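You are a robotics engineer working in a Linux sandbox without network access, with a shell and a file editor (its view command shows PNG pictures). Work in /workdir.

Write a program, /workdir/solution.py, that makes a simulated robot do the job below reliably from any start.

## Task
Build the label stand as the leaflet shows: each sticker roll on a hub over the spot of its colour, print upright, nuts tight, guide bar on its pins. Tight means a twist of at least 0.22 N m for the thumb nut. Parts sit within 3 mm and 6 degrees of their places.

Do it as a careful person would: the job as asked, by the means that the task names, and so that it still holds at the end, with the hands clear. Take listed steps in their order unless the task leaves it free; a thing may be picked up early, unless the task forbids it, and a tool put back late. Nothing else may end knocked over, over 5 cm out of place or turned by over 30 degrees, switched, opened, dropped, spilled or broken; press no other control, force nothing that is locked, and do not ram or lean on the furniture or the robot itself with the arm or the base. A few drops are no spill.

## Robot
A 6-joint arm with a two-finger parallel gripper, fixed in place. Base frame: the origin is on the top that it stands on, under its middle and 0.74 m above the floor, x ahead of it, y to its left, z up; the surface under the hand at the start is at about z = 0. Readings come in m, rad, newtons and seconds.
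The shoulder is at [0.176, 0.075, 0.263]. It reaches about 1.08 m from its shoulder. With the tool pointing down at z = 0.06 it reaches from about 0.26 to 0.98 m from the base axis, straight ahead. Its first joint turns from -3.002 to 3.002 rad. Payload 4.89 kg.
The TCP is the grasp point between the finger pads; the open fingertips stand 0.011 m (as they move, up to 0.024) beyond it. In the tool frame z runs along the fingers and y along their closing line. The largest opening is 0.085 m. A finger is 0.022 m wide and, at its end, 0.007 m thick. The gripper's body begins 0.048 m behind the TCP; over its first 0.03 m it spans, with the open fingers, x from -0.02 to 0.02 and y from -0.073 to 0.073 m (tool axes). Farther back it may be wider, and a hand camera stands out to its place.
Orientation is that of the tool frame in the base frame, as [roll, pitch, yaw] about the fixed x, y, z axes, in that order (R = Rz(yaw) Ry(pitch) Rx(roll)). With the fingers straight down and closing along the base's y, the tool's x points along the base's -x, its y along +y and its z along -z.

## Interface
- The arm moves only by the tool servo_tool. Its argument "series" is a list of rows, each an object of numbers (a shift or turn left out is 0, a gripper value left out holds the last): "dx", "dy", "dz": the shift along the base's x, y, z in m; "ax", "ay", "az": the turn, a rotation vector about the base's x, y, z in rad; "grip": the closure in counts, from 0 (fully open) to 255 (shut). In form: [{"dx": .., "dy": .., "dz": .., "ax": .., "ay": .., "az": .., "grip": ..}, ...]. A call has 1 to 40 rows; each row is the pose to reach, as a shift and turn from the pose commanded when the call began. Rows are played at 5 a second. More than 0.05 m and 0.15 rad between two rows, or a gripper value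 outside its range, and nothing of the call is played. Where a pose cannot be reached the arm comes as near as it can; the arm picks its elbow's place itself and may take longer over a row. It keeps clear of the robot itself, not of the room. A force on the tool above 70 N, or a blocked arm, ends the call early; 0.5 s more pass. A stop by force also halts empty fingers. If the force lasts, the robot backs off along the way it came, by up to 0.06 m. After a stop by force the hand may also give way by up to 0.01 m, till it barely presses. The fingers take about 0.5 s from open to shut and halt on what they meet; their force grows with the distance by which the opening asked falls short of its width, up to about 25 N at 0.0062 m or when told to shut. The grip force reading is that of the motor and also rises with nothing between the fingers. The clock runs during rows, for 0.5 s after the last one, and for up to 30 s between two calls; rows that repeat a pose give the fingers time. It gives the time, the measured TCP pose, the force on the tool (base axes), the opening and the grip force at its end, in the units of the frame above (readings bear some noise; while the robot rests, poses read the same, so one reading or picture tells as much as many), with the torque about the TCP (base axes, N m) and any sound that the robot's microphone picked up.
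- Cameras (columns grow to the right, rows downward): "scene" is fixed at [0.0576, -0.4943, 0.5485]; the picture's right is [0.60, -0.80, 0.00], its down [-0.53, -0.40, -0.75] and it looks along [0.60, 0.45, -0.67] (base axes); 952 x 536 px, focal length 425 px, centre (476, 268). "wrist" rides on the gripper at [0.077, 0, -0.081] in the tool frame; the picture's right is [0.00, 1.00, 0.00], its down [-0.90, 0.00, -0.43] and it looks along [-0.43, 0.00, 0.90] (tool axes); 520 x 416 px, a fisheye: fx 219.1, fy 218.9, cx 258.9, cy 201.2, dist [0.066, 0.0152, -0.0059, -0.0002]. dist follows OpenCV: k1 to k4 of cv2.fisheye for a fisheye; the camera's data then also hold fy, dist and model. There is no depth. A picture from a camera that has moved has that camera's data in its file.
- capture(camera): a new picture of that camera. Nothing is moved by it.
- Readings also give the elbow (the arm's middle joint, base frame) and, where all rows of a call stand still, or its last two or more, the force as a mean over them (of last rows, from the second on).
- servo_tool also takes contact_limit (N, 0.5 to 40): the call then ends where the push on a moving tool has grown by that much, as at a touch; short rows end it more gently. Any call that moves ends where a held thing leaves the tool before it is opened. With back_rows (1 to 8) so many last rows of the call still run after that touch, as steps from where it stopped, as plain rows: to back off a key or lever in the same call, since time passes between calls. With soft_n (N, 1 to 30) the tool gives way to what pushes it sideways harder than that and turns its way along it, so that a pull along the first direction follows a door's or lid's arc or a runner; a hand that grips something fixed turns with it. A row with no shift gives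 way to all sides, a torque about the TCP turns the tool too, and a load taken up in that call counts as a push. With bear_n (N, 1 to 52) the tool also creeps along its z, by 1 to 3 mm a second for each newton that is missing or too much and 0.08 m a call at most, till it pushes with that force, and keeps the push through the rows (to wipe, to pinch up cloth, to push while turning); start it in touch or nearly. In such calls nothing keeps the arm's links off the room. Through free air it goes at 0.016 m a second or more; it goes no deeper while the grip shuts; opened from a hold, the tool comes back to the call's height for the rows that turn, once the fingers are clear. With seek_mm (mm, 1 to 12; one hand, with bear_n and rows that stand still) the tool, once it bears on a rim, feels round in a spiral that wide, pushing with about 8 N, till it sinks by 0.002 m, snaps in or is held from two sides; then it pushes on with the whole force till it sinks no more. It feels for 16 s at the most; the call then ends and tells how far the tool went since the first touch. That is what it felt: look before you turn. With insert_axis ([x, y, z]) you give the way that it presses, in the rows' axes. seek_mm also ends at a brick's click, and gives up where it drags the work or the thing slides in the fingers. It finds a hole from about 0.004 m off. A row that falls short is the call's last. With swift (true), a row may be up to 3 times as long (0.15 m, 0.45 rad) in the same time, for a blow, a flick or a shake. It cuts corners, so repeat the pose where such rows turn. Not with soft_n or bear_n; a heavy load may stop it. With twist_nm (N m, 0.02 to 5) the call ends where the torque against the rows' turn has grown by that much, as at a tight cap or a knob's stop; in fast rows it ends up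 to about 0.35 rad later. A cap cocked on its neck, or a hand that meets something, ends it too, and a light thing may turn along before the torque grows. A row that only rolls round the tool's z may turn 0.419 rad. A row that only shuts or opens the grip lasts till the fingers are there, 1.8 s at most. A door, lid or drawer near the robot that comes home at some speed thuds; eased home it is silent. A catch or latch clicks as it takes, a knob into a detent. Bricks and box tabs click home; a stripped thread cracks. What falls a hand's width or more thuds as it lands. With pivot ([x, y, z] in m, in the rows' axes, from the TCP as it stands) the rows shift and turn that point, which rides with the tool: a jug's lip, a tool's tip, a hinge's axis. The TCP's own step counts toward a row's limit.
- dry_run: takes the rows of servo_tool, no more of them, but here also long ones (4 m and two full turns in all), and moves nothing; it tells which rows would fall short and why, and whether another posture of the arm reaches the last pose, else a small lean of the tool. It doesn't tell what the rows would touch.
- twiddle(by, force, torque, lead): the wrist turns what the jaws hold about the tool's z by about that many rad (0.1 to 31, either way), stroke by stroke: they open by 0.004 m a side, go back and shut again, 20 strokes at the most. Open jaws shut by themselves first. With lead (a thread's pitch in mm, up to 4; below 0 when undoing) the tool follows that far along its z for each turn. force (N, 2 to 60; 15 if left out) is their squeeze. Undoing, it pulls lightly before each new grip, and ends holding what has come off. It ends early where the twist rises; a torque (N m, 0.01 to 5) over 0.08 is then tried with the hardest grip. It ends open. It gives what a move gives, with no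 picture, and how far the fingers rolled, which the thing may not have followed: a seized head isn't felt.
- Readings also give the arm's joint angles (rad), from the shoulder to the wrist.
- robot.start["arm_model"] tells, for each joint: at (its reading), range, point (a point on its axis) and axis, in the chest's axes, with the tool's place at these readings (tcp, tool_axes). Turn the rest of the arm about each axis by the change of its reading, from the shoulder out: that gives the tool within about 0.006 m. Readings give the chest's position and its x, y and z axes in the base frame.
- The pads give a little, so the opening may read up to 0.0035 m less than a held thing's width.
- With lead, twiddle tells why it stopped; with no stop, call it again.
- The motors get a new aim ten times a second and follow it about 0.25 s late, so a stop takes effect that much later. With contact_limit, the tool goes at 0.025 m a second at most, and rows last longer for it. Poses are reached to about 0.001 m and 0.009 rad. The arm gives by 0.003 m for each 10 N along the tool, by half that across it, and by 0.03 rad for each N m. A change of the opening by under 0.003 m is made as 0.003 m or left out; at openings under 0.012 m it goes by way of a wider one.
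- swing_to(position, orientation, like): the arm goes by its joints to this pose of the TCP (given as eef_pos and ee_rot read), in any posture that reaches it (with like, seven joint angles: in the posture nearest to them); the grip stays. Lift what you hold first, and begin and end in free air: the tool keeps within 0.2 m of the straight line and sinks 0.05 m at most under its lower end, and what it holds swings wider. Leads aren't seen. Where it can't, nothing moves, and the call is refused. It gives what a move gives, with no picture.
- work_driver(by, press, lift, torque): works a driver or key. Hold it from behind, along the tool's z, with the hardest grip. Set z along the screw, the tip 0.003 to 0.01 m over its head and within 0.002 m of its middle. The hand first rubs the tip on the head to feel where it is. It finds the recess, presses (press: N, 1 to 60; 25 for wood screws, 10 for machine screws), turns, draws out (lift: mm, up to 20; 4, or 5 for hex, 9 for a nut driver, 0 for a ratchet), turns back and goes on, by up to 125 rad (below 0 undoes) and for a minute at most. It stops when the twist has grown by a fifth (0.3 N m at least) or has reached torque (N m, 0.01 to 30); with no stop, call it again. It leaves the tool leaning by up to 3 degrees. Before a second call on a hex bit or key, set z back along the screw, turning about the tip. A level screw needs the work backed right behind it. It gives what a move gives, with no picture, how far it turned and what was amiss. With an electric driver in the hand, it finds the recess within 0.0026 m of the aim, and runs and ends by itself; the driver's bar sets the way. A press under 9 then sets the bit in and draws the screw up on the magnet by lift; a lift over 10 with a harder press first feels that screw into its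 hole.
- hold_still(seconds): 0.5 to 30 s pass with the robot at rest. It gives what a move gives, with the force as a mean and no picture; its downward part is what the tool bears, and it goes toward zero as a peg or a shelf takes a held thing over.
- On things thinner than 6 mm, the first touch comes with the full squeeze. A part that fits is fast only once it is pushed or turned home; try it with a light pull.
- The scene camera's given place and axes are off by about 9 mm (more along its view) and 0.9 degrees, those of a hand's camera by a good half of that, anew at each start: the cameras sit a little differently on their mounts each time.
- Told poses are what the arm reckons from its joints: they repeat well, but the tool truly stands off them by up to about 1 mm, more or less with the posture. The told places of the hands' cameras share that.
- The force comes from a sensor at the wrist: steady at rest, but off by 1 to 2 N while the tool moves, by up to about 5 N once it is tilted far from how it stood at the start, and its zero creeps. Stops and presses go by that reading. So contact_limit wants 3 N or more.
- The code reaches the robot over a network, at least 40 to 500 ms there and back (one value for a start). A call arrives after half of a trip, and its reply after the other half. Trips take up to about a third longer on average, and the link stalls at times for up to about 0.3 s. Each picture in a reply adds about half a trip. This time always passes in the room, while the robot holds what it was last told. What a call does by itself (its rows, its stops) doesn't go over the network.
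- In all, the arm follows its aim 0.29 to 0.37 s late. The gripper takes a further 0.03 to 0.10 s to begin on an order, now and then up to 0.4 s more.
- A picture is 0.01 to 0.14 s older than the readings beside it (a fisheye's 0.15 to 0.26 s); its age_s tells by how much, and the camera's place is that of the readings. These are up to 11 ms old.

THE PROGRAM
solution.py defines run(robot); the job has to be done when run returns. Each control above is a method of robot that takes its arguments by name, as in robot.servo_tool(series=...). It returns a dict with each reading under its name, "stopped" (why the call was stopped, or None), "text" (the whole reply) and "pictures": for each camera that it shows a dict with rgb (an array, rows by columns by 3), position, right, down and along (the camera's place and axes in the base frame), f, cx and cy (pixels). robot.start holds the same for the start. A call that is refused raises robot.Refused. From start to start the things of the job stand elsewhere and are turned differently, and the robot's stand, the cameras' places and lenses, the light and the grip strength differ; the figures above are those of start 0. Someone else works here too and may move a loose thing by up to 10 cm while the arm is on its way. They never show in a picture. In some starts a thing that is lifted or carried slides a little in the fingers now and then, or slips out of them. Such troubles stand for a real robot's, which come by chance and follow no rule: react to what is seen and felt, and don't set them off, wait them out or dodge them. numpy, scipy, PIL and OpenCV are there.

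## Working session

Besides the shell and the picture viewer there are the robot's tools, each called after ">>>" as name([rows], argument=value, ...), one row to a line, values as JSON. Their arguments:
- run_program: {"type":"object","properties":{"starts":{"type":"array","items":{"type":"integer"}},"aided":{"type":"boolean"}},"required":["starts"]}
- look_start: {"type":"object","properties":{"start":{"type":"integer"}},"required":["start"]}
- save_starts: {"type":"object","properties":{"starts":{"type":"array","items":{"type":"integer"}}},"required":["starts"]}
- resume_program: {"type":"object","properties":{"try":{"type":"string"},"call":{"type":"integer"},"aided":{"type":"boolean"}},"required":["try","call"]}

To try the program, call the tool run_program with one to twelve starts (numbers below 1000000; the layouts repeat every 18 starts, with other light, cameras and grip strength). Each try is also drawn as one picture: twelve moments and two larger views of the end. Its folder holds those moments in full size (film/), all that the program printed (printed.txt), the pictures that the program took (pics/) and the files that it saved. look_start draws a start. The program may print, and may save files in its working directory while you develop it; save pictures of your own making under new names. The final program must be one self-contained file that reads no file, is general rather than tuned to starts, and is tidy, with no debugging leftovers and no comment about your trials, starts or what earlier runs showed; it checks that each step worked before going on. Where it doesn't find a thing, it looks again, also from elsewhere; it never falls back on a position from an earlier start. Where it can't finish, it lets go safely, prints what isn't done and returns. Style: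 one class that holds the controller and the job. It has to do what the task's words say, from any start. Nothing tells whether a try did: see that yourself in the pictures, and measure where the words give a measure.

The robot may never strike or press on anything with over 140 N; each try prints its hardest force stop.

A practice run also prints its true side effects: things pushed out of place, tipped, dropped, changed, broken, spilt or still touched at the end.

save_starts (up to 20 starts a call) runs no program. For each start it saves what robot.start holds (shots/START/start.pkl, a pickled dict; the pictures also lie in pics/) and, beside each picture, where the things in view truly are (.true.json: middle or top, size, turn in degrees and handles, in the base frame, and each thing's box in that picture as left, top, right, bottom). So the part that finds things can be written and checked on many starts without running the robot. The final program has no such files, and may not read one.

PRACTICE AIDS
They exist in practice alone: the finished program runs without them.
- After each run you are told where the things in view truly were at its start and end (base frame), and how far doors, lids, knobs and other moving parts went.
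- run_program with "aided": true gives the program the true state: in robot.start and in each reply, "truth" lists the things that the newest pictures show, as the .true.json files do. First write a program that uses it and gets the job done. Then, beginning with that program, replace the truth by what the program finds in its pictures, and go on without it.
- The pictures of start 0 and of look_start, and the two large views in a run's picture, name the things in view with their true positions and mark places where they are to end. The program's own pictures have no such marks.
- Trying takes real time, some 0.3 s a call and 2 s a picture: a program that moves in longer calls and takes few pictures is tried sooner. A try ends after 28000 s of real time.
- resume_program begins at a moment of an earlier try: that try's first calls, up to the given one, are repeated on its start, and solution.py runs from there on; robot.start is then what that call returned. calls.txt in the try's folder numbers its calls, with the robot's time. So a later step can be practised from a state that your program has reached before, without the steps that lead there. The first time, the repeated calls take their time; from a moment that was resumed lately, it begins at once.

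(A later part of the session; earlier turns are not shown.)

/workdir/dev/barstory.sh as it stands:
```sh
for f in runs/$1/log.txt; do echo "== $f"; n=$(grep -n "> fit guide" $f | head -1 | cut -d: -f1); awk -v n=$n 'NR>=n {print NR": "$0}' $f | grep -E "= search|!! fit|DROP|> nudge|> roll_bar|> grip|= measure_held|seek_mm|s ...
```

```bash
cd /workdir && bash dev/barstory.sh '033_*' 60 | cut -c1-220
```

```text
== runs/033_start224/log.txt
428: > grip o[351.5 494.5 0.2]  s0.93 [ 0.0001 -0.048 0. ]
439: = measure_held None o[-48.2 0. 28.9]  s0.83 tilt0.5 TRUE d[-0.4 -0.5 0.6] tilt0
443: DROP bar [-0.017 -0.003 0. ]
465: = search [ o[159.2 579.7 -0.1]  s0.94 TRUE [(' bar', [0.159, 0.58, 0.009], 180), , ]
472: > grip o[159.3 579.8 0. ]  s0.93 [-0.0013 -0.0079 -0. ]
483: = measure_held None o[-7.6 -0.2 28.7]  s0.80 tilt0.2 TRUE d[ 0.1 -0.7 0.8] tilt180
487: DROP bar [ 0.005 -0.036 0. ]
509: = search [ o[233.6 545.8 21.7]  s0.82 TRUE [(' bar', [0.242, 0.546, 0.024], 105), , , ]
516: > grip o[233.3 545.5 21.7]  s0.85 [ 0.0012 -0.0129 0. ]
529: #387 t621.4  [ 96.4 632.2 27.2] [89.9 -0.3 -0.3]
531: > roll_bar_over
547: = search [ o[115.2 645.3 -0.8]  s0.89 TRUE [(' bar', [0.115, 0.645, 0.009], 0)]
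554: > grip o[115.2 645.3 -0.7]  s0.90 [-0. -0.008 -0. ]
565: = measure_held None o[-8.9 0.1 29. ]  s0.83 tilt0.3 TRUE d[ 0.6 -0.3 -0.7] tilt0
569: DROP bar [-0.027 -0.006 0. ]
591: = search [ o[203.7 573.9 0.1]  s0.93 TRUE [(' bar', [0.203, 0.574, 0.009], 0), , , ]
598: > grip o[203.7 573.7 0.3]  s0.93 [-0.0006 -0.033 -0. ]
604: #450 t744.8  [202.6 540.1 36.4] [88.8 0.9 -0.1]
616: = search [ o[203.7 574.1 0.1]  s0.95 TRUE [(' bar', [0.203, 0.574, 0.009], 0), , , ]
617: > nudge o[203.7 574.1 0.1]  s0.95
636: = search [ o[203.7 615.4 -0.2]  s0.92 TRUE [(' bar', [0.203, 0.615, 0.009], 0), , , ]
644: > grip o[203.4 614.9 0.1]  s0.91 [0.0001 0.008 0. ]
650: #491 t847.3  [203.4 622.5 36.2] [-90.2 -0.3 0.2]
663: = search [ o[203.6 615.1 0.1]  s0.95 TRUE [(' bar', [0.203, 0.615, 0.009], 0), , , ]
664: > nudge o[203.6 615.1 0.1]  s0.95
683: = search [ o[204.1 574.9 -0.3]  s0.94 TRUE [(' bar', [0.203, 0.575, 0.009], 0), , , ]
690: > grip o[204. 574.7 -0.1]  s0.95 [ 0.0001 -0.033 -0. ]
696: #532 t949.5  [204.4 541.9 36.2] [90. 0.1 0. ]
708: = search [ o[204.1 575. 17.8]  s0.94 TRUE [(' bar', [0.203, 0.575, 0.009], 0), , , ]
709: > nudge o[204.1 575. 17.8]  s0.94
728: = search [ o[203.3 615.8 -0.4]  s0.94 TRUE [(' bar', [0.203, 0.616, 0.009], 0), , , ]
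735: > grip o[203.1 615.4 -0.1]  s0.95 [ 0. -0.003 -0. ]
741: #572 t1046.6  [202.8 612.3 36.1] [90.7 0.3 -0.1]
753: = search [ o[203.2 615.3 -0.2]  s0.95 TRUE [(' bar', [0.203, 0.616, 0.009], 0), , , ]
754: > nudge o[203.2 615.3 -0.2]  s0.95
773: = search [ o[204.7 575. -0.1]  s0.92 TRUE [(' bar', [0.204, 0.575, 0.009], 0), , , ]
780: > grip o[204.6 574.8 -0. ]  s0.93 [ 0.0007 -0.033 -0. ]
786: #612 t1145.0  [204.7 540.3 36.2] [91. -0.3 -0.2]
798: = search [ o[204.9 574.7 -0.3]  s0.94 TRUE [(' bar', [0.204, 0.575, 0.009], 0), , , ]
799: > nudge o[204.9 574.7 -0.3]  s0.94
806: #630 t1192.1  [207.7 445.1 27.4] [1. 0. 0.4]
811: !! fit the could not be stood up
829: = search [ o[204.4 582.2 -0.2]  s0.93 TRUE [(' bar', [0.204, 0.582, 0.009], 0), , , ]
836: > grip o[204.4 582.1 -0. ]  s0.94 [ 0.0012 -0.048 -0. ]
842: #658 t1248.0  [204.6 534.1 36.2] [91.5 -0.1 -0.2]
854: = search [ o[204.4 582.5 -0.5]  s0.93 TRUE [(' bar', [0.204, 0.582, 0.009], 0), , , ]
855: > nudge o[204.4 582.5 -0.5]  s0.93
874: = search [ o[205.4 542.3 -0.6]  s0.94 TRUE [(' bar', [0.205, 0.542, 0.009], 0), , , ]
881: > grip o[205.3 541.9 -0.4]  s0.95 [ 0.0002 -0.008 -0. ]
887: #698 t1347.2  [205.9 533.5 36.5] [91.5 0.2 0.2]
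899: = search [ o[205.3 542.2 -0.3]  s0.94 TRUE [(' bar', [0.205, 0.542, 0.009], 0), , , ]
900: > nudge o[205.3 542.2 -0.3]  s0.94
919: = search [ o[203.2 582. 0.1]  s0.94 TRUE [(' bar', [0.203, 0.582, 0.009], 0), , , ]
927: > grip o[203.1 581.7 0.1]  s0.94 [-0.0011 0.033 0. ]
933: #739 t1450.0  [201.8 614.8 36.3] [-88.2 -0.2 -0.2]
946: = search [ o[203.3 581.6 17.8]  s0.95 TRUE [(' bar', [0.203, 0.582, 0.009], 0), , , ]
947: > nudge o[203.3 581.6 17.8]  s0.95
966: = search [ o[205. 541.7 0. ]  s0.93 TRUE [(' bar', [0.204, 0.541, 0.009], 0), , , ]
973: > grip o[204.8 541.5 0.1]  s0.96 [ 0.0003 -0.008 -0. ]
979: #780 t1553.4  [204.3 533.4 36.3] [91.8 0.2 -0. ]
== runs/033_start245/log.txt
390: > grip o[ 227.7 -745.1 0.5]  s0.98 [-0.0065 0.0047 0. ]
401: = measure_held None o[-8.2 0.1 29.5]  s0.86 tilt0.4 TRUE d[-0.1 0.5 0.2] tilt0
405: DROP bar [-0.042 -0.098 0. ]
427: = search [ o[ 259.9 -686. 0.4]  s0.95 TRUE [(' bar', [0.26, -0.686, 0.009], 0), , , ]
435: > grip o[ 259.8 -686. 0.3]  s0.96 [ 0.0021 -0.0021 0. ]
446: = measure_held None o[-2.9 0.1 31.6]  s0.92 tilt0.7 TRUE d[ 0.6 0.1 -1.7] tilt0
451: DROP bar [-0.102 -0.072 0. ]
480: = search [ o[ 215.2 -644. 0.3]  s0.93 TRUE [(' bar', [0.216, -0.644, 0.009], 0), , , ]
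487: > grip o[ 215.4 -644.2 0.4]  s0.95 [-0.0134 0.0121 -0. ]
498: = measure_held None o[-19.1 -0.1 28.6]  s0.81 tilt0.7 TRUE d[ 0.6 -0.3 1.2] tilt0
502: DROP bar [-0.09 -0.103 0. ]
524: = search [ o[ 224.8 -679.2 -0.1]  s0.94 TRUE [(' bar', [0.225, -0.679, 0.009], 0), , , ]
531: > grip o[ 224.8 -679.2 0.1]  s0.95 [-0.0349 0.033 -0. ]
542: = measure_held None o[-48. 0.1 27.4]  s0.81 tilt0.9 TRUE d[0. 0.1 2.6] tilt0
547: = measure_held None o[-48.1 0.2 28.3]  s0.90 tilt0.4 TRUE d[-0.6 1.1 1.6] tilt1
552: = measure_held None o[-47.9 0. 27.6]  s0.88 tilt0.2 TRUE d[-0.9 1.1 2.2] tilt0
568: #420 t690.4  [ 287.6 -542. 69. ] [-45. -0.2 -0.1]
571: #423 t697.2  [ 348. -603.6 69. ] [-45. 0.1 0.2]
== runs/033_start249/log.txt
573: > grip o[ 672.9 -399.8 -0.1]  s0.98 [-0.0078 0.0019 0. ]
584: = measure_held None o[-8. -0.3 30. ]  s0.76 tilt0.5 TRUE d[ 0.5 -0.9 -0.7] tilt0
588: DROP bar [-0.014 -0.023 0. ]
614: !! fit the stand was moved
635: = search [ o[ 665.6 -238.7 21.3]  s0.88 TRUE [(' bar', [0.665, -0.247, 0.024], 105), , , ]
642: > grip o[ 665.7 -238.8 21.5]  s0.91 [-0.023 -0. -0. ]
654: #488 t994.6 servo [703.5 -78.1 150.1] [ 0.4 0.6 -0.2]
666: = search [ o[ 707.2 -130.8 32.2]  s0.58 TRUE [(' bar', [0.713, -0.152, 0.009], 90)]
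673: > grip o[ 708. -132.3 29.1]  s0.53 [-0.0074 -0.0025 -0.0016]
689: = search [ o[ 712.6 -143.6 7.6]  s0.90 TRUE [(' bar', [0.713, -0.152, 0.009], 90), ]
696: > grip o[ 712.6 -143.7 7.6]  s0.91 [-0.0078 -0.0017 -0. ]
706: #531 t1101.5 servo [ 707.1 -156.7 150.7] [12.7 -0.1 -0. ]
717: = search [ o[ 723.1 -187.6 -0.7]  s0.93 TRUE [(' bar', [0.722, -0.187, 0.009], 0), , ]
724: > grip o[ 722.9 -187.8 -0.7]  s0.94 [-0.003 -0.0004 -0. ]
733: #554 t1157.6 servo [ 719.6 -187.7 112. ] [ 7.7 0.1 -0.2]
734: !! fit the slipped out of the fingers
759: = search [ o[ 725.2 -188.9 -0.8]  s0.92 TRUE [(' bar', [0.724, -0.189, 0.009], 0), , ]
766: > grip o[ 725.3 -189.1 -0.6]  s0.94 [-0.003 0. -0. ]
772: #586 t1228.9  [ 722.2 -189.2 30.9] [-1. -0.1 -0.2]
777: = measure_held None o[-2.8 -0.3 30.6]  s0.86 tilt0.4 TRUE d[ 0.7 -0.6 0.5] tilt0
781: DROP bar [ 0.016 -0.048 0. ]
803: = search [ o[ 697.7 -278.5 83.5]  s0.95 TRUE [(' bar', [0.697, -0.278, 0.093], 0), , , ]
811: > grip o[ 697.4 -278.5 83.6]  s0.92 [ 0.023 -0.0001 0. ]
822: = measure_held None o[-22.7 -0.4 27.5]  s0.86 tilt0.1 TRUE d[1. 0. 0.4] tilt0
828: DROP bar [0.023 0.014 0. ]
850: = search [ o[ 700.5 -178.9 -0.7]  s0.94 TRUE []
857: > grip o[ 700.4 -179.1 -0.5]  s0.94 [-0.008 -0.0001 -0. ]
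868: = measure_held None o[-8.3 -0.4 27.4]  s0.74 tilt0.2 TRUE d[ 1.2 -0.5 -0.2] tilt180
873: = measure_held None o[-8.7 -0.1 26.5]  s0.84 tilt0.1 TRUE d[ 1.6 -0.4 1.9] tilt180
878: = measure_held None o[-8. -0.1 26.8]  s0.97 tilt1.0 TRUE d[ 0.8 -0.3 1.2] tilt180
882: #670 t1395.6  [ 673.8 -230.4 64.8] [0.2 1.3 0.1]
883: #671 t1413.3 servo {'bear_n': 8, 'seek_mm': 3} [ 672.9 -228.5 61.4] [ 0.3 1.5 -3.4]
884: #672 t1414.8  [ 672.9 -228.5 61.5] [ 0.3 1.4 -3.3]
896: #683 t1433.2  [ 638.8 -230. 69.5] [-0.1 0.3 0.1]
899: #686 t1440.7  [ 722.5 -230.6 69.6] [-0.1 -0.2 0. ]
== runs/033_start260/log.txt
393: > grip o[351.7 494.1 0.3]  s0.96 [ 0.0001 -0.048 0. ]
404: = measure_held None o[-48.9 -0.5 29.2]  s0.84 tilt0.7 TRUE d[ 0.6 -0.4 0.4] tilt0
408: DROP bar [0.108 0.001 0. ]
430: = search [ o[338.9 579.5 0.2]  s0.97 TRUE [(' bar', [0.339, 0.58, 0.009], 0), , , ]
437: > grip o[339. 579.5 0.2]  s0.97 [ 0. -0.043 -0. ]
443: #321 t533.5  [338.7 534.9 36.4] [90.2 -0.3 -0. ]
455: = search [ o[338.9 579.7 -0.6]  s0.95 TRUE [(' bar', [0.339, 0.58, 0.009], 0), , , ]
456: > nudge o[338.9 579.7 -0.6]  s0.95
475: = search [ o[339.7 539.3 -0.9]  s0.96 TRUE [(' bar', [0.34, 0.54, 0.009], 0), , , ]
482: > grip o[339.6 539.3 -0.5]  s0.96 [ 0. -0.003 -0. ]
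488: #361 t640.0  [340.3 536.6 36.3] [90.6 0. -0. ]
500: = search [ o[339.9 539.5 -0.5]  s0.96 TRUE [(' bar', [0.34, 0.54, 0.009], 0), , , ]
501: > nudge o[339.9 539.5 -0.5]  s0.96
520: = search [ o[338.6 579.5 -0.4]  s0.96 TRUE [(' bar', [0.338, 0.58, 0.009], 0), , , ]
527: > grip o[338.5 579.5 -0.1]  s0.95 [ 0.0007 -0.038 -0. ]
533: #401 t744.4  [338.7 541. 36. ] [90.9 0. 0.4]
545: = search [ o[338.6 579.5 -0.2]  s0.94 TRUE [(' bar', [0.338, 0.58, 0.009], 0), , , ]
546: > nudge o[338.6 579.5 -0.2]  s0.94
565: = search [ o[340.2 538.7 0.1]  s0.95 TRUE [(' bar', [0.34, 0.539, 0.009], 0), , , ]
572: > grip o[340.3 538.6 0.1]  s0.96 [ 0.0001 -0.003 -0. ]
578: #441 t849.1  [340.3 536.2 36.2] [91.6 0.2 0.1]
590: = search [ o[340.3 538.9 -0.5]  s0.96 TRUE [(' bar', [0.34, 0.539, 0.009], 0), , , ]
591: > nudge o[340.3 538.9 -0.5]  s0.96
610: = search [ o[338.6 578.8 -0.5]  s0.95 TRUE [(' bar', [0.338, 0.579, 0.009], 0), , , ]
617: > grip o[338.5 578.7 -0.1]  s0.96 [ 0.0014 -0.038 -0. ]
623: #481 t950.9  [339.9 540.6 36.3] [92. -0.2 -0. ]
635: = search [ o[338.6 578.6 -0.3]  s0.95 TRUE [(' bar', [0.338, 0.579, 0.009], 0), , , ]
636: > nudge o[338.6 578.6 -0.3]  s0.95
643: #499 t999.5  [332.8 714.2 27.4] [-177.8 0.2 -0.5]
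648: !! fit the could not be stood up
666: = search [ o[338.7 577.4 -0.2]  s0.96 TRUE [(' bar', [0.338, 0.578, 0.009], 0), , , ]
673: > grip o[338.7 577.4 -0.1]  s0.96 [ 0.0015 -0.038 -0. ]
679: #527 t1059.0  [340.4 539.2 36.1] [92.4 -0.2 0.1]
691: = search [ o[338.8 577.4 -0.7]  s0.96 TRUE [(' bar', [0.338, 0.578, 0.009], 0), , , ]
692: > nudge o[338.8 577.4 -0.7]  s0.96
698: #544 t1106.7  [333.3 714.3 35. ] [-178.3 0. 0.4]
712: = search [ o[340.2 543. -0.8]  s0.96 TRUE [(' bar', [0.34, 0.543, 0.009], 0), , , ]
719: > grip o[340.1 542.9 -0.4]  s0.96 [ 0.0001 -0.003 -0. ]
725: #568 t1163.5  [340.7 538.5 36.4] [92.5 0. -0.4]
737: = search [ o[340.2 542.9 -0.2]  s0.95 TRUE [(' bar', [0.34, 0.543, 0.009], 0), , , ]
738: > nudge o[340.2 542.9 -0.2]  s0.95
757: = search [ o[338.5 583.3 0.2]  s0.95 TRUE [(' bar', [0.338, 0.584, 0.009], 0), , , ]
764: > grip o[338.4 583.2 0.2]  s0.96 [ 0.0018 -0.043 -0. ]
770: #608 t1265.6  [339.5 539.7 36.1] [92.5 0. 0.4]
782: = search [ o[338.4 583.3 -0.6]  s0.97 TRUE [(' bar', [0.338, 0.584, 0.009], 0), , , ]
783: > nudge o[338.4 583.3 -0.6]  s0.97
790: #626 t1315.0  [334. 714.3 27.1] [-177.6 0.1 -0.2]
802: = search [ o[338.8 577.5 -0.3]  s0.96 TRUE [(' bar', [0.339, 0.578, 0.009], 0), , , ]
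809: > grip o[338.8 577.5 -0.1]  s0.96 [ 0.0016 -0.038 -0. ]
815: #648 t1367.5  [339.9 539. 36.3] [92.3 0.3 -0.1]
827: = search [ o[338.8 577.5 0.3]  s0.95 TRUE [(' bar', [0.339, 0.578, 0.009], 0), , , ]
828: > nudge o[338.8 577.5 0.3]  s0.95
847: = search [ o[337.1 618.1 0.1]  s0.96 TRUE [(' bar', [0.337, 0.618, 0.009], 0), , , ]
855: > grip o[336.9 618.2 0.2]  s0.96 [-0.0003 0.008 0. ]
861: #689 t1471.5  [336.1 626.1 36. ] [-87.2 -0.1 -0.2]
874: = search [ o[337. 618.2 -0.5]  s0.97 TRUE [(' bar', [0.337, 0.618, 0.009], 0), , , ]
875: > nudge o[337. 618.2 -0.5]  s0.97
887: !! fit the could not be stood up
905: = search [ o[340.2 577.6 -0.9]  s0.96 TRUE [(' bar', [0.34, 0.578, 0.009], 0), , , ]
912: > grip o[340.1 577.6 -0.6]  s0.96 [ 0.0019 -0.038 -0. ]
== runs/033_start286/log.txt
446: > grip o[ 650.9 -306.9 0.2]  s0.96 [ 0.018 -0.0006 0. ]
457: = measure_held None o[-17.4 -0.2 32.2]  s0.69 tilt1.7 TRUE d[ 0.1 -0.4 -2.8] tilt0
464: DROP bar [-0.028 -0.113 0. ]
502: > grip o[ 601. -292. 0.2]  s0.97 [-0.013 -0. 0. ]
508: #370 t607.4  [ 587.9 -292. 36.6] [ 0. 0. -0.]
531: > grip o[ 601.2 -292. 0.2]  s0.98 [-0.013 -0. 0. ]
537: #394 t650.7  [ 587.4 -292. 36.3] [-0. -0.2 0.2]
560: > grip o[ 600.8 -292.1 0.2]  s0.98 [-0.013 -0. 0. ]
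566: #418 t694.8  [ 588.3 -292.6 36.4] [-0.2 0. 0.1]
570: !! fit the could not be taken
588: = search [ o[ 601.3 -291.9 -0.9]  s0.97 TRUE [(' bar', [0.601, -0.292, 0.009], 0), , , ]
595: > grip o[ 601. -291.9 -0.6]  s0.97 [-0.008 -0. -0. ]
601: #445 t747.5  [ 592.5 -291.4 36.7] [ 0.2 0.1 -0.1]
613: = search [ o[ 600.9 -291.9 -0.2]  s0.96 TRUE [(' bar', [0.601, -0.292, 0.009], 0), , , ]
614: > nudge o[ 600.9 -291.9 -0.2]  s0.96
633: = search [ o[ 640.8 -291. -0.4]  s0.95 TRUE [(' bar', [0.641, -0.291, 0.009], 0), , , ]
641: > grip o[ 640.8 -291.1 -0.2]  s0.96 [0.028 0.0003 0. ]
647: #486 t846.5  [ 669. -291.1 36.5] [-179.5 -0.3 -0.2]
660: = search [ o[ 641. -290.9 0.3]  s0.96 TRUE [(' bar', [0.641, -0.291, 0.009], 0), , , ]
661: > nudge o[ 641. -290.9 0.3]  s0.96
680: = search [ o[ 600.5 -292.7 -0.7]  s0.97 TRUE [(' bar', [0.601, -0.293, 0.009], 0), , , ]
687: > grip o[ 600.5 -292.7 -0.4]  s0.97 [-0.013 -0.0003 -0. ]
693: #527 t948.5  [ 587.4 -293.3 36.4] [1.3 0. 0.1]
705: = search [ o[ 600.8 -292.5 -0.3]  s0.97 TRUE [(' bar', [0.601, -0.293, 0.009], 0), , , ]
706: > nudge o[ 600.8 -292.5 -0.3]  s0.97
725: = search [ o[ 560.6 -294.6 -0.4]  s0.96 TRUE [(' bar', [0.561, -0.295, 0.009], 0), , ]
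732: > grip o[ 560.8 -294.7 -0.3]  s0.97 [-0.048 -0.0014 -0. ]
738: #567 t1047.6  [ 512.9 -296.6 36.1] [ 1.6 0. -0.1]
750: = search [ o[ 560.7 -294.5 -0.1]  s0.97 TRUE [(' bar', [0.561, -0.295, 0.009], 0), , ]
751: > nudge o[ 560.7 -294.5 -0.1]  s0.97
770: = search [ o[ 601.5 -292.5 -0.3]  s0.97 TRUE [(' bar', [0.601, -0.293, 0.009], 0), , , ]
777: > grip o[ 601.3 -292.5 -0.2]  s0.97 [-0.008 -0.0003 -0. ]
783: #607 t1143.5  [ 592.7 -292.5 36.5] [2. 0.4 0.3]
795: = search [ o[ 601.2 -292.6 0.1]  s0.96 TRUE [(' bar', [0.601, -0.293, 0.009], 0), , , ]
796: > nudge o[ 601.2 -292.6 0.1]  s0.96
808: !! fit the could not be stood up
828: = search [ o[ 560.6 -295.6 -0.6]  s0.97 TRUE [(' bar', [0.561, -0.296, 0.009], 0), , ]
835: > grip o[ 560.5 -295.6 -0.4]  s0.96 [-0.0479 -0.0023 -0. ]
841: #655 t1253.0  [ 512.3 -298.4 30.6] [ 2.8 -0.2 0. ]
846: = measure_held None o[-46.9 0.4 35.8]  s0.86 tilt5.5 TRUE d[-0.1 -0.5 0.4] tilt5
851: DROP bar [-0.031 0.023 0. ]
873: = search [ o[ 597.9 -145.1 8.5]  s0.94 TRUE [(' bar', [0.598, -0.136, 0.009], 90), , ]
880: > grip o[ 597.7 -145.1 8.6]  s0.95 [-0.008 0.0002 -0. ]
893: #697 t1330.0  [610.4 5.2 28.4] [ 0. 0.1 -0.2]
895: > roll_bar_over
911: = search [ o[619.4 -10.8 -0.9]  s0.94 TRUE [(' bar', [0.619, -0.011, 0.009], 180)]
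918: > grip o[619.3 -10.9 -0.7]  s0.95 [-0.008 -0.0001 -0. ]
927: #728 t1392.3 servo [609.6 -10.7 105.3] [0.8 0.1 0.1]
928: !! fit the slipped out of the fingers
953: = search [ o[619.9 -10.2 -1.3]  s0.95 TRUE [(' bar', [0.62, -0.011, 0.009], 180)]
960: > grip o[619.7 -10.4 -1. ]  s0.94 [-0.008 -0.0003 -0. ]
971: = measure_held None o[-7.3 0.4 28. ]  s0.85 tilt0.3 TRUE d[-0.5 0.1 -0.5] tilt180
977: DROP bar [ 0.01 -0.091 0. ]
```

```bash
cd /workdir && wc -l src/*.py && cat src/z_job.py
```

```text
   57 src/a_head.py
  180 src/b_geom.py
   91 src/c_stand.py
  210 src/d_parts.py
  134 src/d_z_fallen.py
   96 src/e_map.py
  735 src/z_job.py
 1503 total
# ---------------------------------------------------------------- the controller and the job

class LabelStandBuilder:
    """Steps raise RuntimeError where they didn't work; build() then clears up and takes them again."""

    def __init__(self, robot):
        self.robot = robot
        self.reading = robot.start
        self.aim, self.aim_axes = self.position, self.axes
        model = robot.start["arm_model"]
        points, axes = np.array(model["point"]), np.array(model["axis"])
        self.arm = SimpleNamespace(
            root=points[0] + robot.start["chest position"], aside=(points[6] - points[0]) @ axes[1],
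            length=np.linalg.norm(np.cross(np.diff(points[[1, 3, 4]], axis=0), axes[1]), axis=1).sum(),
            wrist=(points[5] - points[6]) @ axes[5], hand=(model["tcp"] - points[5]) @ axes[6])
        wrist = make_view(robot.start["pictures"]["wrist"])
        self.eye, self.gaze = (wrist.position - self.position) @ self.axes, wrist.axes[:, 2] @ self.axes
        self.mount = np.zeros(6)
        self.open_view = wrist.clear
        self.place = self.colours = self.grid = self.clutter = None
        self.loose = []     # parts on the table, in the robot's frame
        self.fitted = {}    # parts on the stand, in the stand's frame
        self.held = None    # the part in the fingers, in the tool's frame
        self.left_at = self.position    # where the hand last had to do with a part

    # ------------------------------------------------------------ moving

    @property
    def position(self):
        return np.array(self.reading["eef_pos"], float)

    @property
    def axes(self):
        return Rotation.from_euler("xyz", self.reading["ee_rot"]).as_matrix()

    def posture(self, position, axes):
        """The first and last joints' angles and the share of its length that the arm spans, for a tool pose."""
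        wrist = position - self.arm.hand * axes[:, 2] - self.arm.root
        heading = np.arctan2(wrist[1], wrist[0]) - np.arcsin(min(1.0, self.arm.aside / np.hypot(*wrist[:2])))
        across = np.array([-np.sin(heading), np.cos(heading), 0.0])
        outward = unit(np.cross(axes[:, 2], across))
        forearm_end = wrist - self.arm.wrist * outward - self.arm.aside * across
        stretch = np.linalg.norm(forearm_end) / self.arm.length
        return SimpleNamespace(heading=heading, roll=np.arctan2(outward @ axes[:, 1], -outward @ axes[:, 0]),
                               stretch=stretch, cramped=stretch < 0.215 or np.hypot(*wrist[:2]) < 1.5 * self.arm.aside,
                               forearm_end=forearm_end + self.arm.root)

    def reachable(self, position, axes):
        posture = self.posture(position, axes)
        joints = unplaced([posture.forearm_end, position - self.arm.hand * axes[:, 2]], self.place)
        return (posture.stretch < 0.99 and not posture.cramped and abs(posture.roll) < 2.85
                and posture.forearm_end[2] > 0.15 and joints[:, 1].min() > -ROOM_BEHIND - 0.09)

    def within_reach(self, position, axes, stretch=0.98):
        """The point nearest to this one, towards or away from the robot, that the arm gets to."""
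        position = np.array(position, float)
        for _ in range(150):
            posture = self.posture(position, axes)
            if posture.stretch < stretch and not posture.cramped:
                break
            position[:2] += (0.004 if posture.cramped else -0.004) * unit((position - self.arm.root)[:2])
        return position

    def unwound(self, position, axes):
        """The tool's yaw, tilt and lean, with the yaw counted the way that the last joint takes."""
        angles, posture = tool_angles(axes), self.posture(position, axes)
        angles[0] = posture.heading - posture.roll + wrap(angles[0] - posture.heading + posture.roll)
        return angles

    def rows(self, poses):
        changes = [np.r_[position - self.aim, turn_between(self.aim_axes, axes)] for position, axes in poses]
        return [dict(zip(("dx", "dy", "dz", "ax", "ay", "az"), change.tolist())) for change in changes]

    def clear_of_body(self, pose):
        """Whether the arm gets over a tool pose and down to it without meeting the robot's own body."""
        rows = self.rows([(np.r_[pose[0][:2], TURNING_Z], pose[1]), pose])
        return "body" not in self.robot.dry_run(series=rows)["text"]

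    def play(self, poses, **options):
        """Plays tool poses as rows; tells whether they were stopped."""
        self.reading = self.robot.servo_tool(series=self.rows(poses), **options)
        stopped = bool(self.reading["stopped"])
        self.aim, self.aim_axes = poses[-1]
        if stopped or np.linalg.norm(self.aim - self.position) > 0.002:
            self.aim, self.aim_axes = self.position, self.axes
        if self.held and self.reading["opening"] < 0.5 * min(self.held.kind.width, self.held.kind.height):
            name, self.held, self.left_at = self.held.kind.name, None, self.position
            raise RuntimeError(f"the {name} slipped out of the fingers")
        return stopped

    def path(self, start, end, step):
        """Tool poses along a straight way between two."""
        first, last = self.unwound(*start), self.unwound(*end)
        count = int(max(np.linalg.norm(end[0] - start[0]) / step, np.abs(last - first).sum() / 0.14)) + 1
        poses = [(start[0] + share * (end[0] - start[0]), tool_axes(*(first + share * (last - first))))
                 for share in (np.arange(count) + 0.5) / count]
        if min(start[0][2], end[0][2]) > HOVER_Z - 0.02:
            poses = [(self.within_reach(position, axes, 0.993), axes) for position, axes in poses]
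        return poses + [end, end]

    def move(self, position, axes=None, step=0.04, exact=True):
        """Goes straight through free air."""
        end = (np.array(position, float), self.aim_axes if axes is None else axes)
        poses = self.path((self.aim, self.aim_axes), end, min(step, 0.025) if self.held else step)
        for start in range(0, len(poses), 20):
            if self.play(poses[start:start + 20]):
                raise RuntimeError(f"a move was stopped: {self.reading['stopped']}")
        if exact and np.linalg.norm(end[0] - self.position) > 0.004:
            raise RuntimeError("the arm fell short of a pose")

    def move_near(self, position, axes):
        """Goes as near to a pose in the air as the arm gets."""
        self.move(self.within_reach(position, axes), axes, exact=False)

    def feel_to(self, position):
        """Goes straight to a point or to a touch; tells whether it touched."""
        points = np.linspace(self.aim, position, min(40, int(np.linalg.norm(position - self.aim) / 0.004) + 2))
        return self.play([(point, self.aim_axes) for point in points[1:]], contact_limit=5.0)

    def lower(self, z):
        return self.feel_to(np.r_[self.aim[:2], z])

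    def rise(self, z=HOVER_Z):
        if self.aim[2] < z - 0.002:
            self.move(np.r_[self.aim[:2], z], step=0.025, exact=False)

    def travel(self, position, axes):
        """Goes level to a pose in the air. It comes down over the stand, and turns there if tall things are near."""
        turning_points = placed([[0.0, 0.02, 0.0], [0.0, 0.14, 0.0]], self.place)
        if self.aim[2] > TALL:
            for z in (self.aim[2], TURNING_Z):
                self.move_near(np.r_[turning_points[0, :2], z], self.aim_axes)
        height = max(self.aim[2], position[2])
        self.rise(min(height, 0.2))
        start, end = (self.aim, self.aim_axes), (position, axes)
        if height > position[2] + 0.002:
            end = (self.within_reach(np.r_[position[:2], height], axes), axes)
        routes = [[start, end]]
        for point in turning_points:
            turning = [(self.within_reach(np.r_[point[:2], height], held), held) for held in (self.aim_axes, axes)]
            routes.append([start, *turning, end])
        rooms = self.room_map()

        def clearance(route):
            poses = [pose for leg in zip(route, route[1:]) for pose in self.path(*leg, 0.03)]
            return min(0.04, *(self.gaps(rooms[[-1] * len(rooms)], pose, FULL_OPENING).min() for pose in poses))

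        for pose in max(routes, key=clearance)[1:]:
            self.move(*pose, exact=pose[0] is position)
        if end[0] is not position:
            self.move(position, axes)

    def set_fingers(self, opening):
        closure = float(np.clip(round(255 * (1 - opening / FULL_OPENING)), 0, 255))
        self.reading = self.robot.servo_tool(series=[{"grip": closure}] * 2)

    def let_go(self):
        gap = FINGER_GAP / 2 if self.held.kind is BAR else FINGER_GAP
        self.held, self.left_at = None, middle_of(self.in_hand())
        self.set_fingers(self.reading["opening"] + gap)

    # ------------------------------------------------------------ looking

    def look(self):
        """A wrist picture, with the pixels that the hand covers marked."""
        view = remounted(make_view(self.robot.capture(camera="wrist")["pictures"]["wrist"]), self.mount)
        view.clear = self.open_view.copy()
        opening = self.reading["opening"]
        if opening < 0.08:
            half, tip = opening / 2 + 0.001, fingertip_reach(opening) + 0.001
            for side in (-1, 1):
                corners = np.array([(x, side * y, z) for x in (-0.012, 0.012) for y, z in (
                    (half, tip), (half + 0.008, tip), (half + 0.03, -0.02), (0.075, -0.06), (0.016, -0.07))])
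                pixels = project(view, corners @ self.axes.T + self.position).astype(np.int32)
                cv2.fillConvexPoly(view.clear, cv2.convexHull(pixels), 0.0)
        return view

    def heading_to(self, point):
        return np.arctan2(point[1] - self.arm.root[1], point[0] - self.arm.root[0])

    def look_down_on(self, point, yaw):
        """Takes a picture from high over a point."""
        axes = tool_axes(yaw)
        self.rise()
        if self.aim[2] < SURVEY_Z - 0.01:
            self.move_near(np.r_[self.aim[:2], SURVEY_Z], self.aim_axes)
        position = np.r_[point[:2] - (axes @ self.eye)[:2], SURVEY_Z]
        if self.place is not None:
            x, y, z = unplaced(position, self.place)
            position = placed([x, max(y, -ROOM_BEHIND), z], self.place)
        self.move_near(position, axes)
        return self.look()

    def sites(self, wide):
        """Points spread over the table round the stand."""
        corners = [(-0.2, 0.15, 0), (-0.2, -0.08, 0), (0.2, -0.08, 0), (0.2, 0.15, 0)]
        rim = [(0.34, 0.1, 0), (0.3, -0.12, 0), (0.0, -0.1, 0), (-0.3, -0.12, 0), (-0.25, 0.25, 0), (0.05, 0.28, 0)]
        return placed(rim if wide else corners, self.place)

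    def look_around(self, wide=False):
        return [self.look_down_on(point, self.heading_to(point) - 1.2 * wide) for point in self.sites(wide)]

    def look_from_three_sides(self, point):
        """Pictures of a point for finding a fallen part, with what is known to be there left out."""
        yaw = self.heading_to(point)
        eyes = placed([(-0.19, 0.0, 0.0), (0.03, 0.14, 0.0), (0.03, -0.14, 0.0)], np.r_[point, yaw])
        views = [self.look_down_on(eye, yaw) for eye in eyes]
        for view in views:
            view.blockers = self.on_stand()
            known = [on_part(part_outline(part, view), part) for part in view.blockers + self.loose]
            known.append(placed(stand_outline(view.position, self.place), self.place))
            view.channels = edge_channels(view, np.concatenate(known)[:, 0])
        return views

    def first_sight_of_stand(self):
        for camera in ("scene", "wrist"):
            sighting = find_bare_stand(make_view(self.robot.start["pictures"][camera]), self.arm.root, 1.1)
            if sighting:
                yield sighting
        heading = self.heading_to(self.robot.start["eef_pos"])
        for swing in (0.0, 0.4, -0.4, 0.8, -0.8):
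            point = self.arm.root + turn(UP * (heading + swing)) @ [0.42, 0.0, 0.0]
            views = [self.look_down_on(point, heading + swing),
                     make_view(self.robot.capture(camera="scene")["pictures"]["scene"])]
            yield from filter(None, (find_bare_stand(view, self.arm.root, 1.1) for view in views))

    def study_stand(self, sighting):
        """Looks at the bare stand from several sides, which also tells how the wrist camera really sits."""
        yaw = self.heading_to(sighting.place)
        views = [self.look_down_on(sighting.place[:3] - turn(UP * yaw) @ [0.08, 0.0, 0.0], yaw)]
        sighting = find_bare_stand(views[0], sighting.place, 0.35)
        if not sighting:
            return False
        for swing, tilt in ((1.5, 0.45), (1.2, -0.1), (-0.3, -0.1), (-1.6, 0.0), (-2.2, 0.5)):
            axes = tool_axes(yaw + swing, tilt)
            position = sighting.place[:3] + UP * PLATE_TOP - axes @ (self.eye + 0.25 * self.gaze)
            self.move_near(position, axes)
            views.append(self.look())
        self.place, self.colours = sighting.place, sighting.colours
        views += self.look_around()
        self.open_view = unobstructed(views)
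        seen = []
        for view in views:
            view.clear = self.open_view
            sighting = find_bare_stand(view, self.place, 0.35)
            if sighting and np.linalg.norm(sighting.place[:2] - self.place[:2]) < 0.03:
                seen.append((view, sighting))
        if len(seen) < 4:
            return False
        place, mount, support = calibrate(*zip(*seen))
        if support < 0.7:
            return False
        self.place, self.mount = place, mount
        self.grid = level_grid(place[:3], 0.6, MAP_CELL)
        self.take_stock([remounted(view, mount) for view in views])
        return True

    def on_stand(self):
        axes = turn(UP * self.place[3])
        return [new_part(part.kind, placed(part.origin, self.place), axes, part.colour)
                for part in self.fitted.values()]

    def in_hand(self):
        return new_part(self.held.kind, self.position + self.axes @ self.held.origin, self.axes @ self.held.axes,
                        self.held.colour)

    def note_held(self, part):
        self.held = new_part(part.kind, (part.origin - self.position) @ self.axes, self.axes.T @ part.axes, part.colour)
        self.held.support = part.support

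    def follow_stand(self, view):
        """Updates the stand's place, as it is loose; tells whether the view agrees with it."""
        old = self.place
        for widen in (False, True):
            for self.place in find_moved_stand(view, old, self.colours) if widen else [old]:
                for spans in ((8, 5, 2.5), (2.5, 1.5)) if widen else ((5, 2.5, 1.5),):
                    parts = self.on_stand() + ([self.in_hand()] if self.held else [])
                    self.place, support = track_stand(view, self.place, parts, spans, 0.01 * (widen or not self.held))
< truncated lines 287-441 >
...d is kind and part.colour == colour]
            if parts:
                return min(parts, key=lambda part: np.linalg.norm(part.origin - self.arm.root))
        raise RuntimeError(f"no loose {kind.name} is to be seen")

    def hover_over(self, part):
        """Brings the hand over a part; gives how far off its usual place the part is to be taken."""
        position, axes = self.plan_grip(part)
        before = position - APPROACH * axes[:, 2]
        self.travel(np.r_[before[:2], max(HOVER_Z, before[2] + 0.03)], axes)
        return position - grip_point(part, axes)

    def fetch(self, kind, colour):
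        """Takes a part from the table, looking at it again on the way in case that it was moved."""
        for _ in range(4):
            part = self.choose(kind, colour)
            shift = self.hover_over(part)
            self.loose = [other for other in self.loose if other is not part]
            self.left_at = part.origin
            for seen in self.note_loose(self.look(), kind, part.origin, 0.16):
                if (np.linalg.norm(seen.origin - part.origin) < 0.01 and abs(seen.axes[:, 0] @ part.axes[:, 1]) < 0.05
                        and seen.colour == colour):
                    self.loose = [other for other in self.loose if other is not seen]
                    if self.grip(seen, shift):
                        return
                    break
        raise RuntimeError(f"the {kind.name} could not be taken")

    def retrieve(self, kind, colour):
        """Takes a part that was dropped or set aside; one that has fallen over is first stood up on the table."""
        known = [part for part in self.loose + self.on_stand() if part.kind is kind and part.colour == colour]
        if len(known) >= (3 if kind in (HUB, NUT) else 1):
            return
        missed = None
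        for _ in range(10):
            part, views = self.search(kind, colour)
            if not part:
                return
            self.clutter *= (distance_to(part_heights(part, self.grid) > 0) > 0.015) | (self.clutter >= TALL)
            self.left_at = middle_of(part)
            if missed and np.linalg.norm(middle_of(missed) - middle_of(part)) < 0.008:
                self.nudge(part)
                missed = None
            else:
                shift = self.hover_over(part)
                close = self.look()
                close.blockers = self.on_stand()
                part = fit_part(views + [close], part, [0.003] * 3 + [0.05] * 3, (3, 2, 1.5))
                missed = None if self.grip(levelled(views + [close], part), shift) else part
                if self.held and self.in_hand().axes[2, 2] > 0.995:
                    return
            self.clear_up()
        raise RuntimeError(f"the {kind.name} could not be stood up")

    def nudge(self, part):
        """Pushes a part that the fingers didn't get round a little way into the open, with their flat side."""
        middle, room = middle_of(part), self.room_map()[1]

        def crowding(pose):
            ahead = middle + np.outer([0.02, 0.04, 0.06], pose[1][:, 1])
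            return -100 * np.minimum(room[cells_of(ahead, self.grid)], 0.05).sum()

        yaws = np.arctan2(part.axes[1, 0], part.axes[0, 0]) + np.radians(range(0, 360, 90 if part.kind is BAR else 15))
        poses = [(middle - (extent(part, -axes[:, 1]) + 0.012) * axes[:, 1] + UP * (fingertip_reach(0.0) - 0.005), axes)
                 for axes in map(tool_axes, yaws)]
        start, axes = self.roomiest(poses, 0.0, surcharge=crowding)
        self.set_fingers(0.0)
        self.travel(np.r_[start[:2], HOVER_Z], axes)
        if self.lower(start[2]):
            self.move(self.aim + UP * 0.003)
        self.feel_to(self.aim + 0.04 * axes[:, 1])
        self.left_at = middle + 0.03 * axes[:, 1]
        self.move(self.aim - 0.004 * axes[:, 1])

    def grip(self, part, shift):
        """Goes down on a part that lies under the hand and takes it; tells whether it is held."""
        kind, axes = part.kind, self.aim_axes
        if kind is BAR:
            axes = turn(UP * wrap(np.arctan2(part.axes[1, 0], part.axes[0, 0]) - tool_angles(axes)[0], np.pi)) @ axes
        spread = [0.003, 0.003, 0.0, 0.0, 0.0, 0.02 * (kind is BAR)]
        before = grip_point(part, axes) + shift - APPROACH * axes[:, 2]
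        self.set_fingers(kind.width + FINGER_GAP)
        self.move(np.r_[before[:2], self.aim[2]], axes)
        blocked = self.lower(before[2])
        view = self.look()
        view.blockers = self.on_stand()
        part = fit_part([view], part, spread, (6, 3, 1.5))
        if not blocked and part.support > 0.45:
            target = grip_point(part, axes) + shift
            self.move(target - APPROACH * axes[:, 2])
            self.feel_to(target)
            if self.position[2] < target[2] + 0.4 * (kind.height - kind.tips):
                self.set_fingers(0.0)
                if abs(self.reading["opening"] - kind.width + 0.001) < 0.004:
                    view = self.look()
                    part = fit_part([view], squared_up(part, self.position, self.axes), spread, (6, 3, 1.5))
                    self.note_held(right_way_up([view], part))
                    return True
                self.set_fingers(kind.width + FINGER_GAP)
        self.rise()
        self.set_fingers(FULL_OPENING)
        return False

    # ------------------------------------------------------------ placing parts

    def lift(self):
        """Raises the held part so that it clears the stand even if it slides down to the fingertips."""
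        slide = self.held.kind.height - self.held.kind.tips
        self.rise(self.aim[2] + self.place[2] + NUT_SEAT + NUT.height + slide - lowest(self.in_hand()))

    def carry_over(self, point):
        yaws = tool_angles(self.aim_axes)[0] + np.linspace(-np.pi, np.pi, 24, endpoint=False)
        position, axes = self.roomiest([self.pose_for(point, yaw) for yaw in yaws], self.held.kind.width + FINGER_GAP)
        self.lift()
        self.travel(np.r_[position[:2], self.aim[2]], axes)

    def line_up(self, seat):
        """Holds the part just over its peg, by what the camera shows of both."""
        above = np.r_[seat[:2], self.held.kind.entry + 0.006]
        yaw = tool_angles(self.aim_axes)[0]
        for _ in range(5):
            view = self.look()
            self.measure_held(view)
            if not self.follow_stand(view):
                raise RuntimeError("the stand is not where it was")
            position, axes = self.pose_for(placed(above, self.place), yaw)
            near = np.linalg.norm(position - self.position) < 0.003
            self.move(np.r_[position[:2], max(position[2], self.aim[2])], axes, step=0.02)
            if near and self.in_hand().axes[2, 2] > 0.999:
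                return
            self.lower(position[2])
        raise RuntimeError(f"the {self.held.kind.name} could not be lined up")

    def slide_on(self, seat):
        """Lowers the held part over its peg, feeling for the bore if need be, and lets it go."""
        kind = self.held.kind
        # The linkage would meet the middle nut, so the bar slides the last of its way by itself.
        aim = self.place[2] + seat[2] + (0.006 if kind is BAR else -0.003)

        def entered():
            self.lower(self.aim[2] + aim - self.in_hand().origin[2])
            return self.place[2] + kind.entry - self.in_hand().origin[2] > min(0.012, 0.7 * (kind.entry - kind.rest))

        if not entered():
            self.play([(self.aim, self.aim_axes)] * 3, bear_n=8, seek_mm=3)
            self.aim, self.aim_axes = self.position, self.axes
            if not entered():
                raise RuntimeError(f"the {kind.name} didn't go over its peg")
        self.let_go()

    def set_down(self):
        """Puts the held part on a free spot of the table."""
        spot = self.free_spot()
        self.rise(TURNING_Z)
        self.carry_over(spot)
        self.lower(self.aim[2] + spot[2] - 0.01 - lowest(self.in_hand()))
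        part = self.in_hand()
        self.let_go()
        if part.kind is BAR and abs(part.axes[2, 2]) < 0.5:
            self.roll_bar_over()
        self.move(self.aim - APPROACH * self.aim_axes[:, 2], step=0.006, exact=False)

    def roll_bar_over(self):
        """Takes the bar that lies between the fingers by its top, and rolls it past its tipping point."""
        axes, under = self.aim_axes, np.r_[self.aim[:2], self.place[2]]
        start = under + UP * (BAR.height - 0.005 + fingertip_reach(BAR.width))

        def rolled(angle):
            edge, roll = under + np.sign(angle) * BAR.radius * axes[:, 1], turn(np.cross(UP, axes[:, 1]) * angle)
            return edge + roll @ (start - edge), roll @ axes

        side = np.sign((self.roomiest([rolled(-1.0), rolled(1.0)], BAR.width)[0] - start) @ axes[:, 1])
        self.move(start)
        self.set_fingers(0.0)
        self.play([rolled(side * angle) for angle in np.linspace(0.0, 0.95, 20)], contact_limit=15.0)
        self.set_fingers(BAR.width + FINGER_GAP / 2)

    def height_on_stand(self, kind, colour, seat):
        """Looks how high a part sits over its seat; None where it isn't seen there."""
        self.rise()
        above = np.r_[placed(seat, self.place)[:2], HOVER_Z]
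        yaws = tool_angles(self.aim_axes)[0] + np.linspace(-np.pi, np.pi, 12, endpoint=False)
        if kind is NUT:
            yaws = [self.posture(above, TOOL_DOWN).heading + 1.2]
        self.travel(*self.roomiest([(above, tool_axes(yaw)) for yaw in yaws], FULL_OPENING))
        self.set_fingers(FULL_OPENING)
        view = self.look()
        if not self.follow_stand(view):
            self.survey()
            raise RuntimeError("the stand was moved")
        home = placed(seat, self.place)
        if kind is BAR:
            view.blockers = [part for part in self.on_stand() if part.kind is not BAR]
        fits = [fit_part([view], new_part(kind, home + UP * rise, turn(UP * self.place[3]), colour),
                         [0.0003, 0.0003, 0.004, 0.0, 0.0, 0.0], (4, 2, 1.5)) for rise in (0.0, 0.006)]
        best = max(fits, key=lambda part: part.support)
        if best.support < 0.4 or has_its_shade(view, best) < 0.6 or np.linalg.norm((best.origin - home)[:2]) > 0.003:
            return None
        return best.origin[2] - home[2]

    def tighten(self, point):
        """Runs the nut down its thread, from an upright tool on the stud's axis, till it is tight."""
        target = grip_point(new_part(NUT, point), self.aim_axes)
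        self.set_fingers(NUT.width + FINGER_GAP)
        self.move(target + UP * 0.025, step=0.02)
        if self.lower(target[2]):
            raise RuntimeError("the fingers didn't get round the nut")
        for _ in range(5):
            self.reading = self.robot.twiddle(by=6 * np.pi, force=15, torque=NUT_TORQUE, lead=NUT_PITCH_MM)
            self.aim, self.aim_axes = self.position, self.axes
            if self.reading["stopped"]:
                break
        if "torque asked" not in (self.reading["stopped"] or ""):
            raise RuntimeError("the nut didn't come tight")

    def press_bar_home(self):
        """Presses the bar down with the fingertips, between the rolls; tells whether it lies on both shoulders."""
        tops = placed([[x * STUD_PITCH, PIN_Y, BAR.rest + BAR.height + fingertip_reach(0.0)] for x in (-0.5, 0.5)],
                      self.place)
        _, axes = self.roomiest([(tops[0], tool_axes(self.place[3] + half)) for half in (0.0, np.pi)], 0.0)
        self.set_fingers(0.0)
        for top in tops:
            self.travel(top + UP * 0.04, axes)
            if not self.lower(top[2] - 0.005) or abs(self.position[2] - top[2]) > 0.0025:
                return False
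        return True

    # ------------------------------------------------------------ the job

    def fit(self, kind, index, again):
        """Puts one part in its place and checks it there; a repeated step first looks how far it had come."""
        colour = self.colours[index] if kind is ROLL else None
        seat = np.array([0.0, PIN_Y, kind.rest]) if kind is BAR else stud_points(kind.rest)[index]
        home = np.r_[seat[:2], NUT_SEAT] if kind is NUT else seat

        def on_peg(allowed=seat[2] - home[2] + 0.004):
            self.fitted[kind.name, index] = new_part(kind, home, colour=colour)
            height = self.height_on_stand(kind, colour, home)
            if height is None or height > allowed or (kind is BAR and not self.press_bar_home()):
                del self.fitted[kind.name, index]
                return None
            return placed(home + UP * height, self.place)

        point = on_peg() if again else None
        if point is None:
            if again:
                self.clear_up()
                self.retrieve(kind, colour)
            if not self.held:
                self.fetch(kind, colour)
            if self.in_hand().axes[2, 2] < 0.9:
                raise RuntimeError(f"the {kind.name} is the wrong way up")
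            self.lift()
            self.measure_held(self.look())
            self.carry_over(placed(seat, self.place))
            self.line_up(seat)
            self.slide_on(seat)
            point = on_peg()
        if point is not None and kind is NUT:
            self.tighten(point)
            point = on_peg(0.0035)
        if point is None:
            raise RuntimeError(f"the {kind.name} doesn't sit in its place")

    def clear_up(self):
        """Frees the hand and lifts it."""
        try:
            if self.held:
                self.set_down()
        except RuntimeError as trouble:
            print(f"While setting a part down, {trouble}.")
            if self.held:
                self.lower(fingertip_reach(0.0))
                self.let_go()
        self.rise()
        self.set_fingers(FULL_OPENING)

    def build(self):
        steps = [*product((HUB, ROLL, NUT), range(3)), (BAR, 1)]
        failures = 0
        while steps and failures < 6:
            try:
                if failures:
                    self.clear_up()
                if self.clutter is None:
                    if not any(map(self.study_stand, self.first_sight_of_stand())):
                        raise RuntimeError("the stand was not found")
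                    failures = 0
                self.fit(*steps[0], again=failures > 0)
                steps, failures = steps[1:], 0
            except (RuntimeError, self.robot.Refused) as trouble:
                print(f"Step for the {steps[0][0].name}: {trouble}.")
                failures += 1
        try:
            self.clear_up()
            self.move_near(np.r_[self.aim[:2], SURVEY_Z], self.aim_axes)
        except (RuntimeError, self.robot.Refused) as trouble:
            print(f"While drawing the hand back, {trouble}.")
        print("Not done: " + ", ".join(kind.name for kind, _ in steps) if steps else "The label stand is built.")


def run(robot):
    LabelStandBuilder(robot).build()
```

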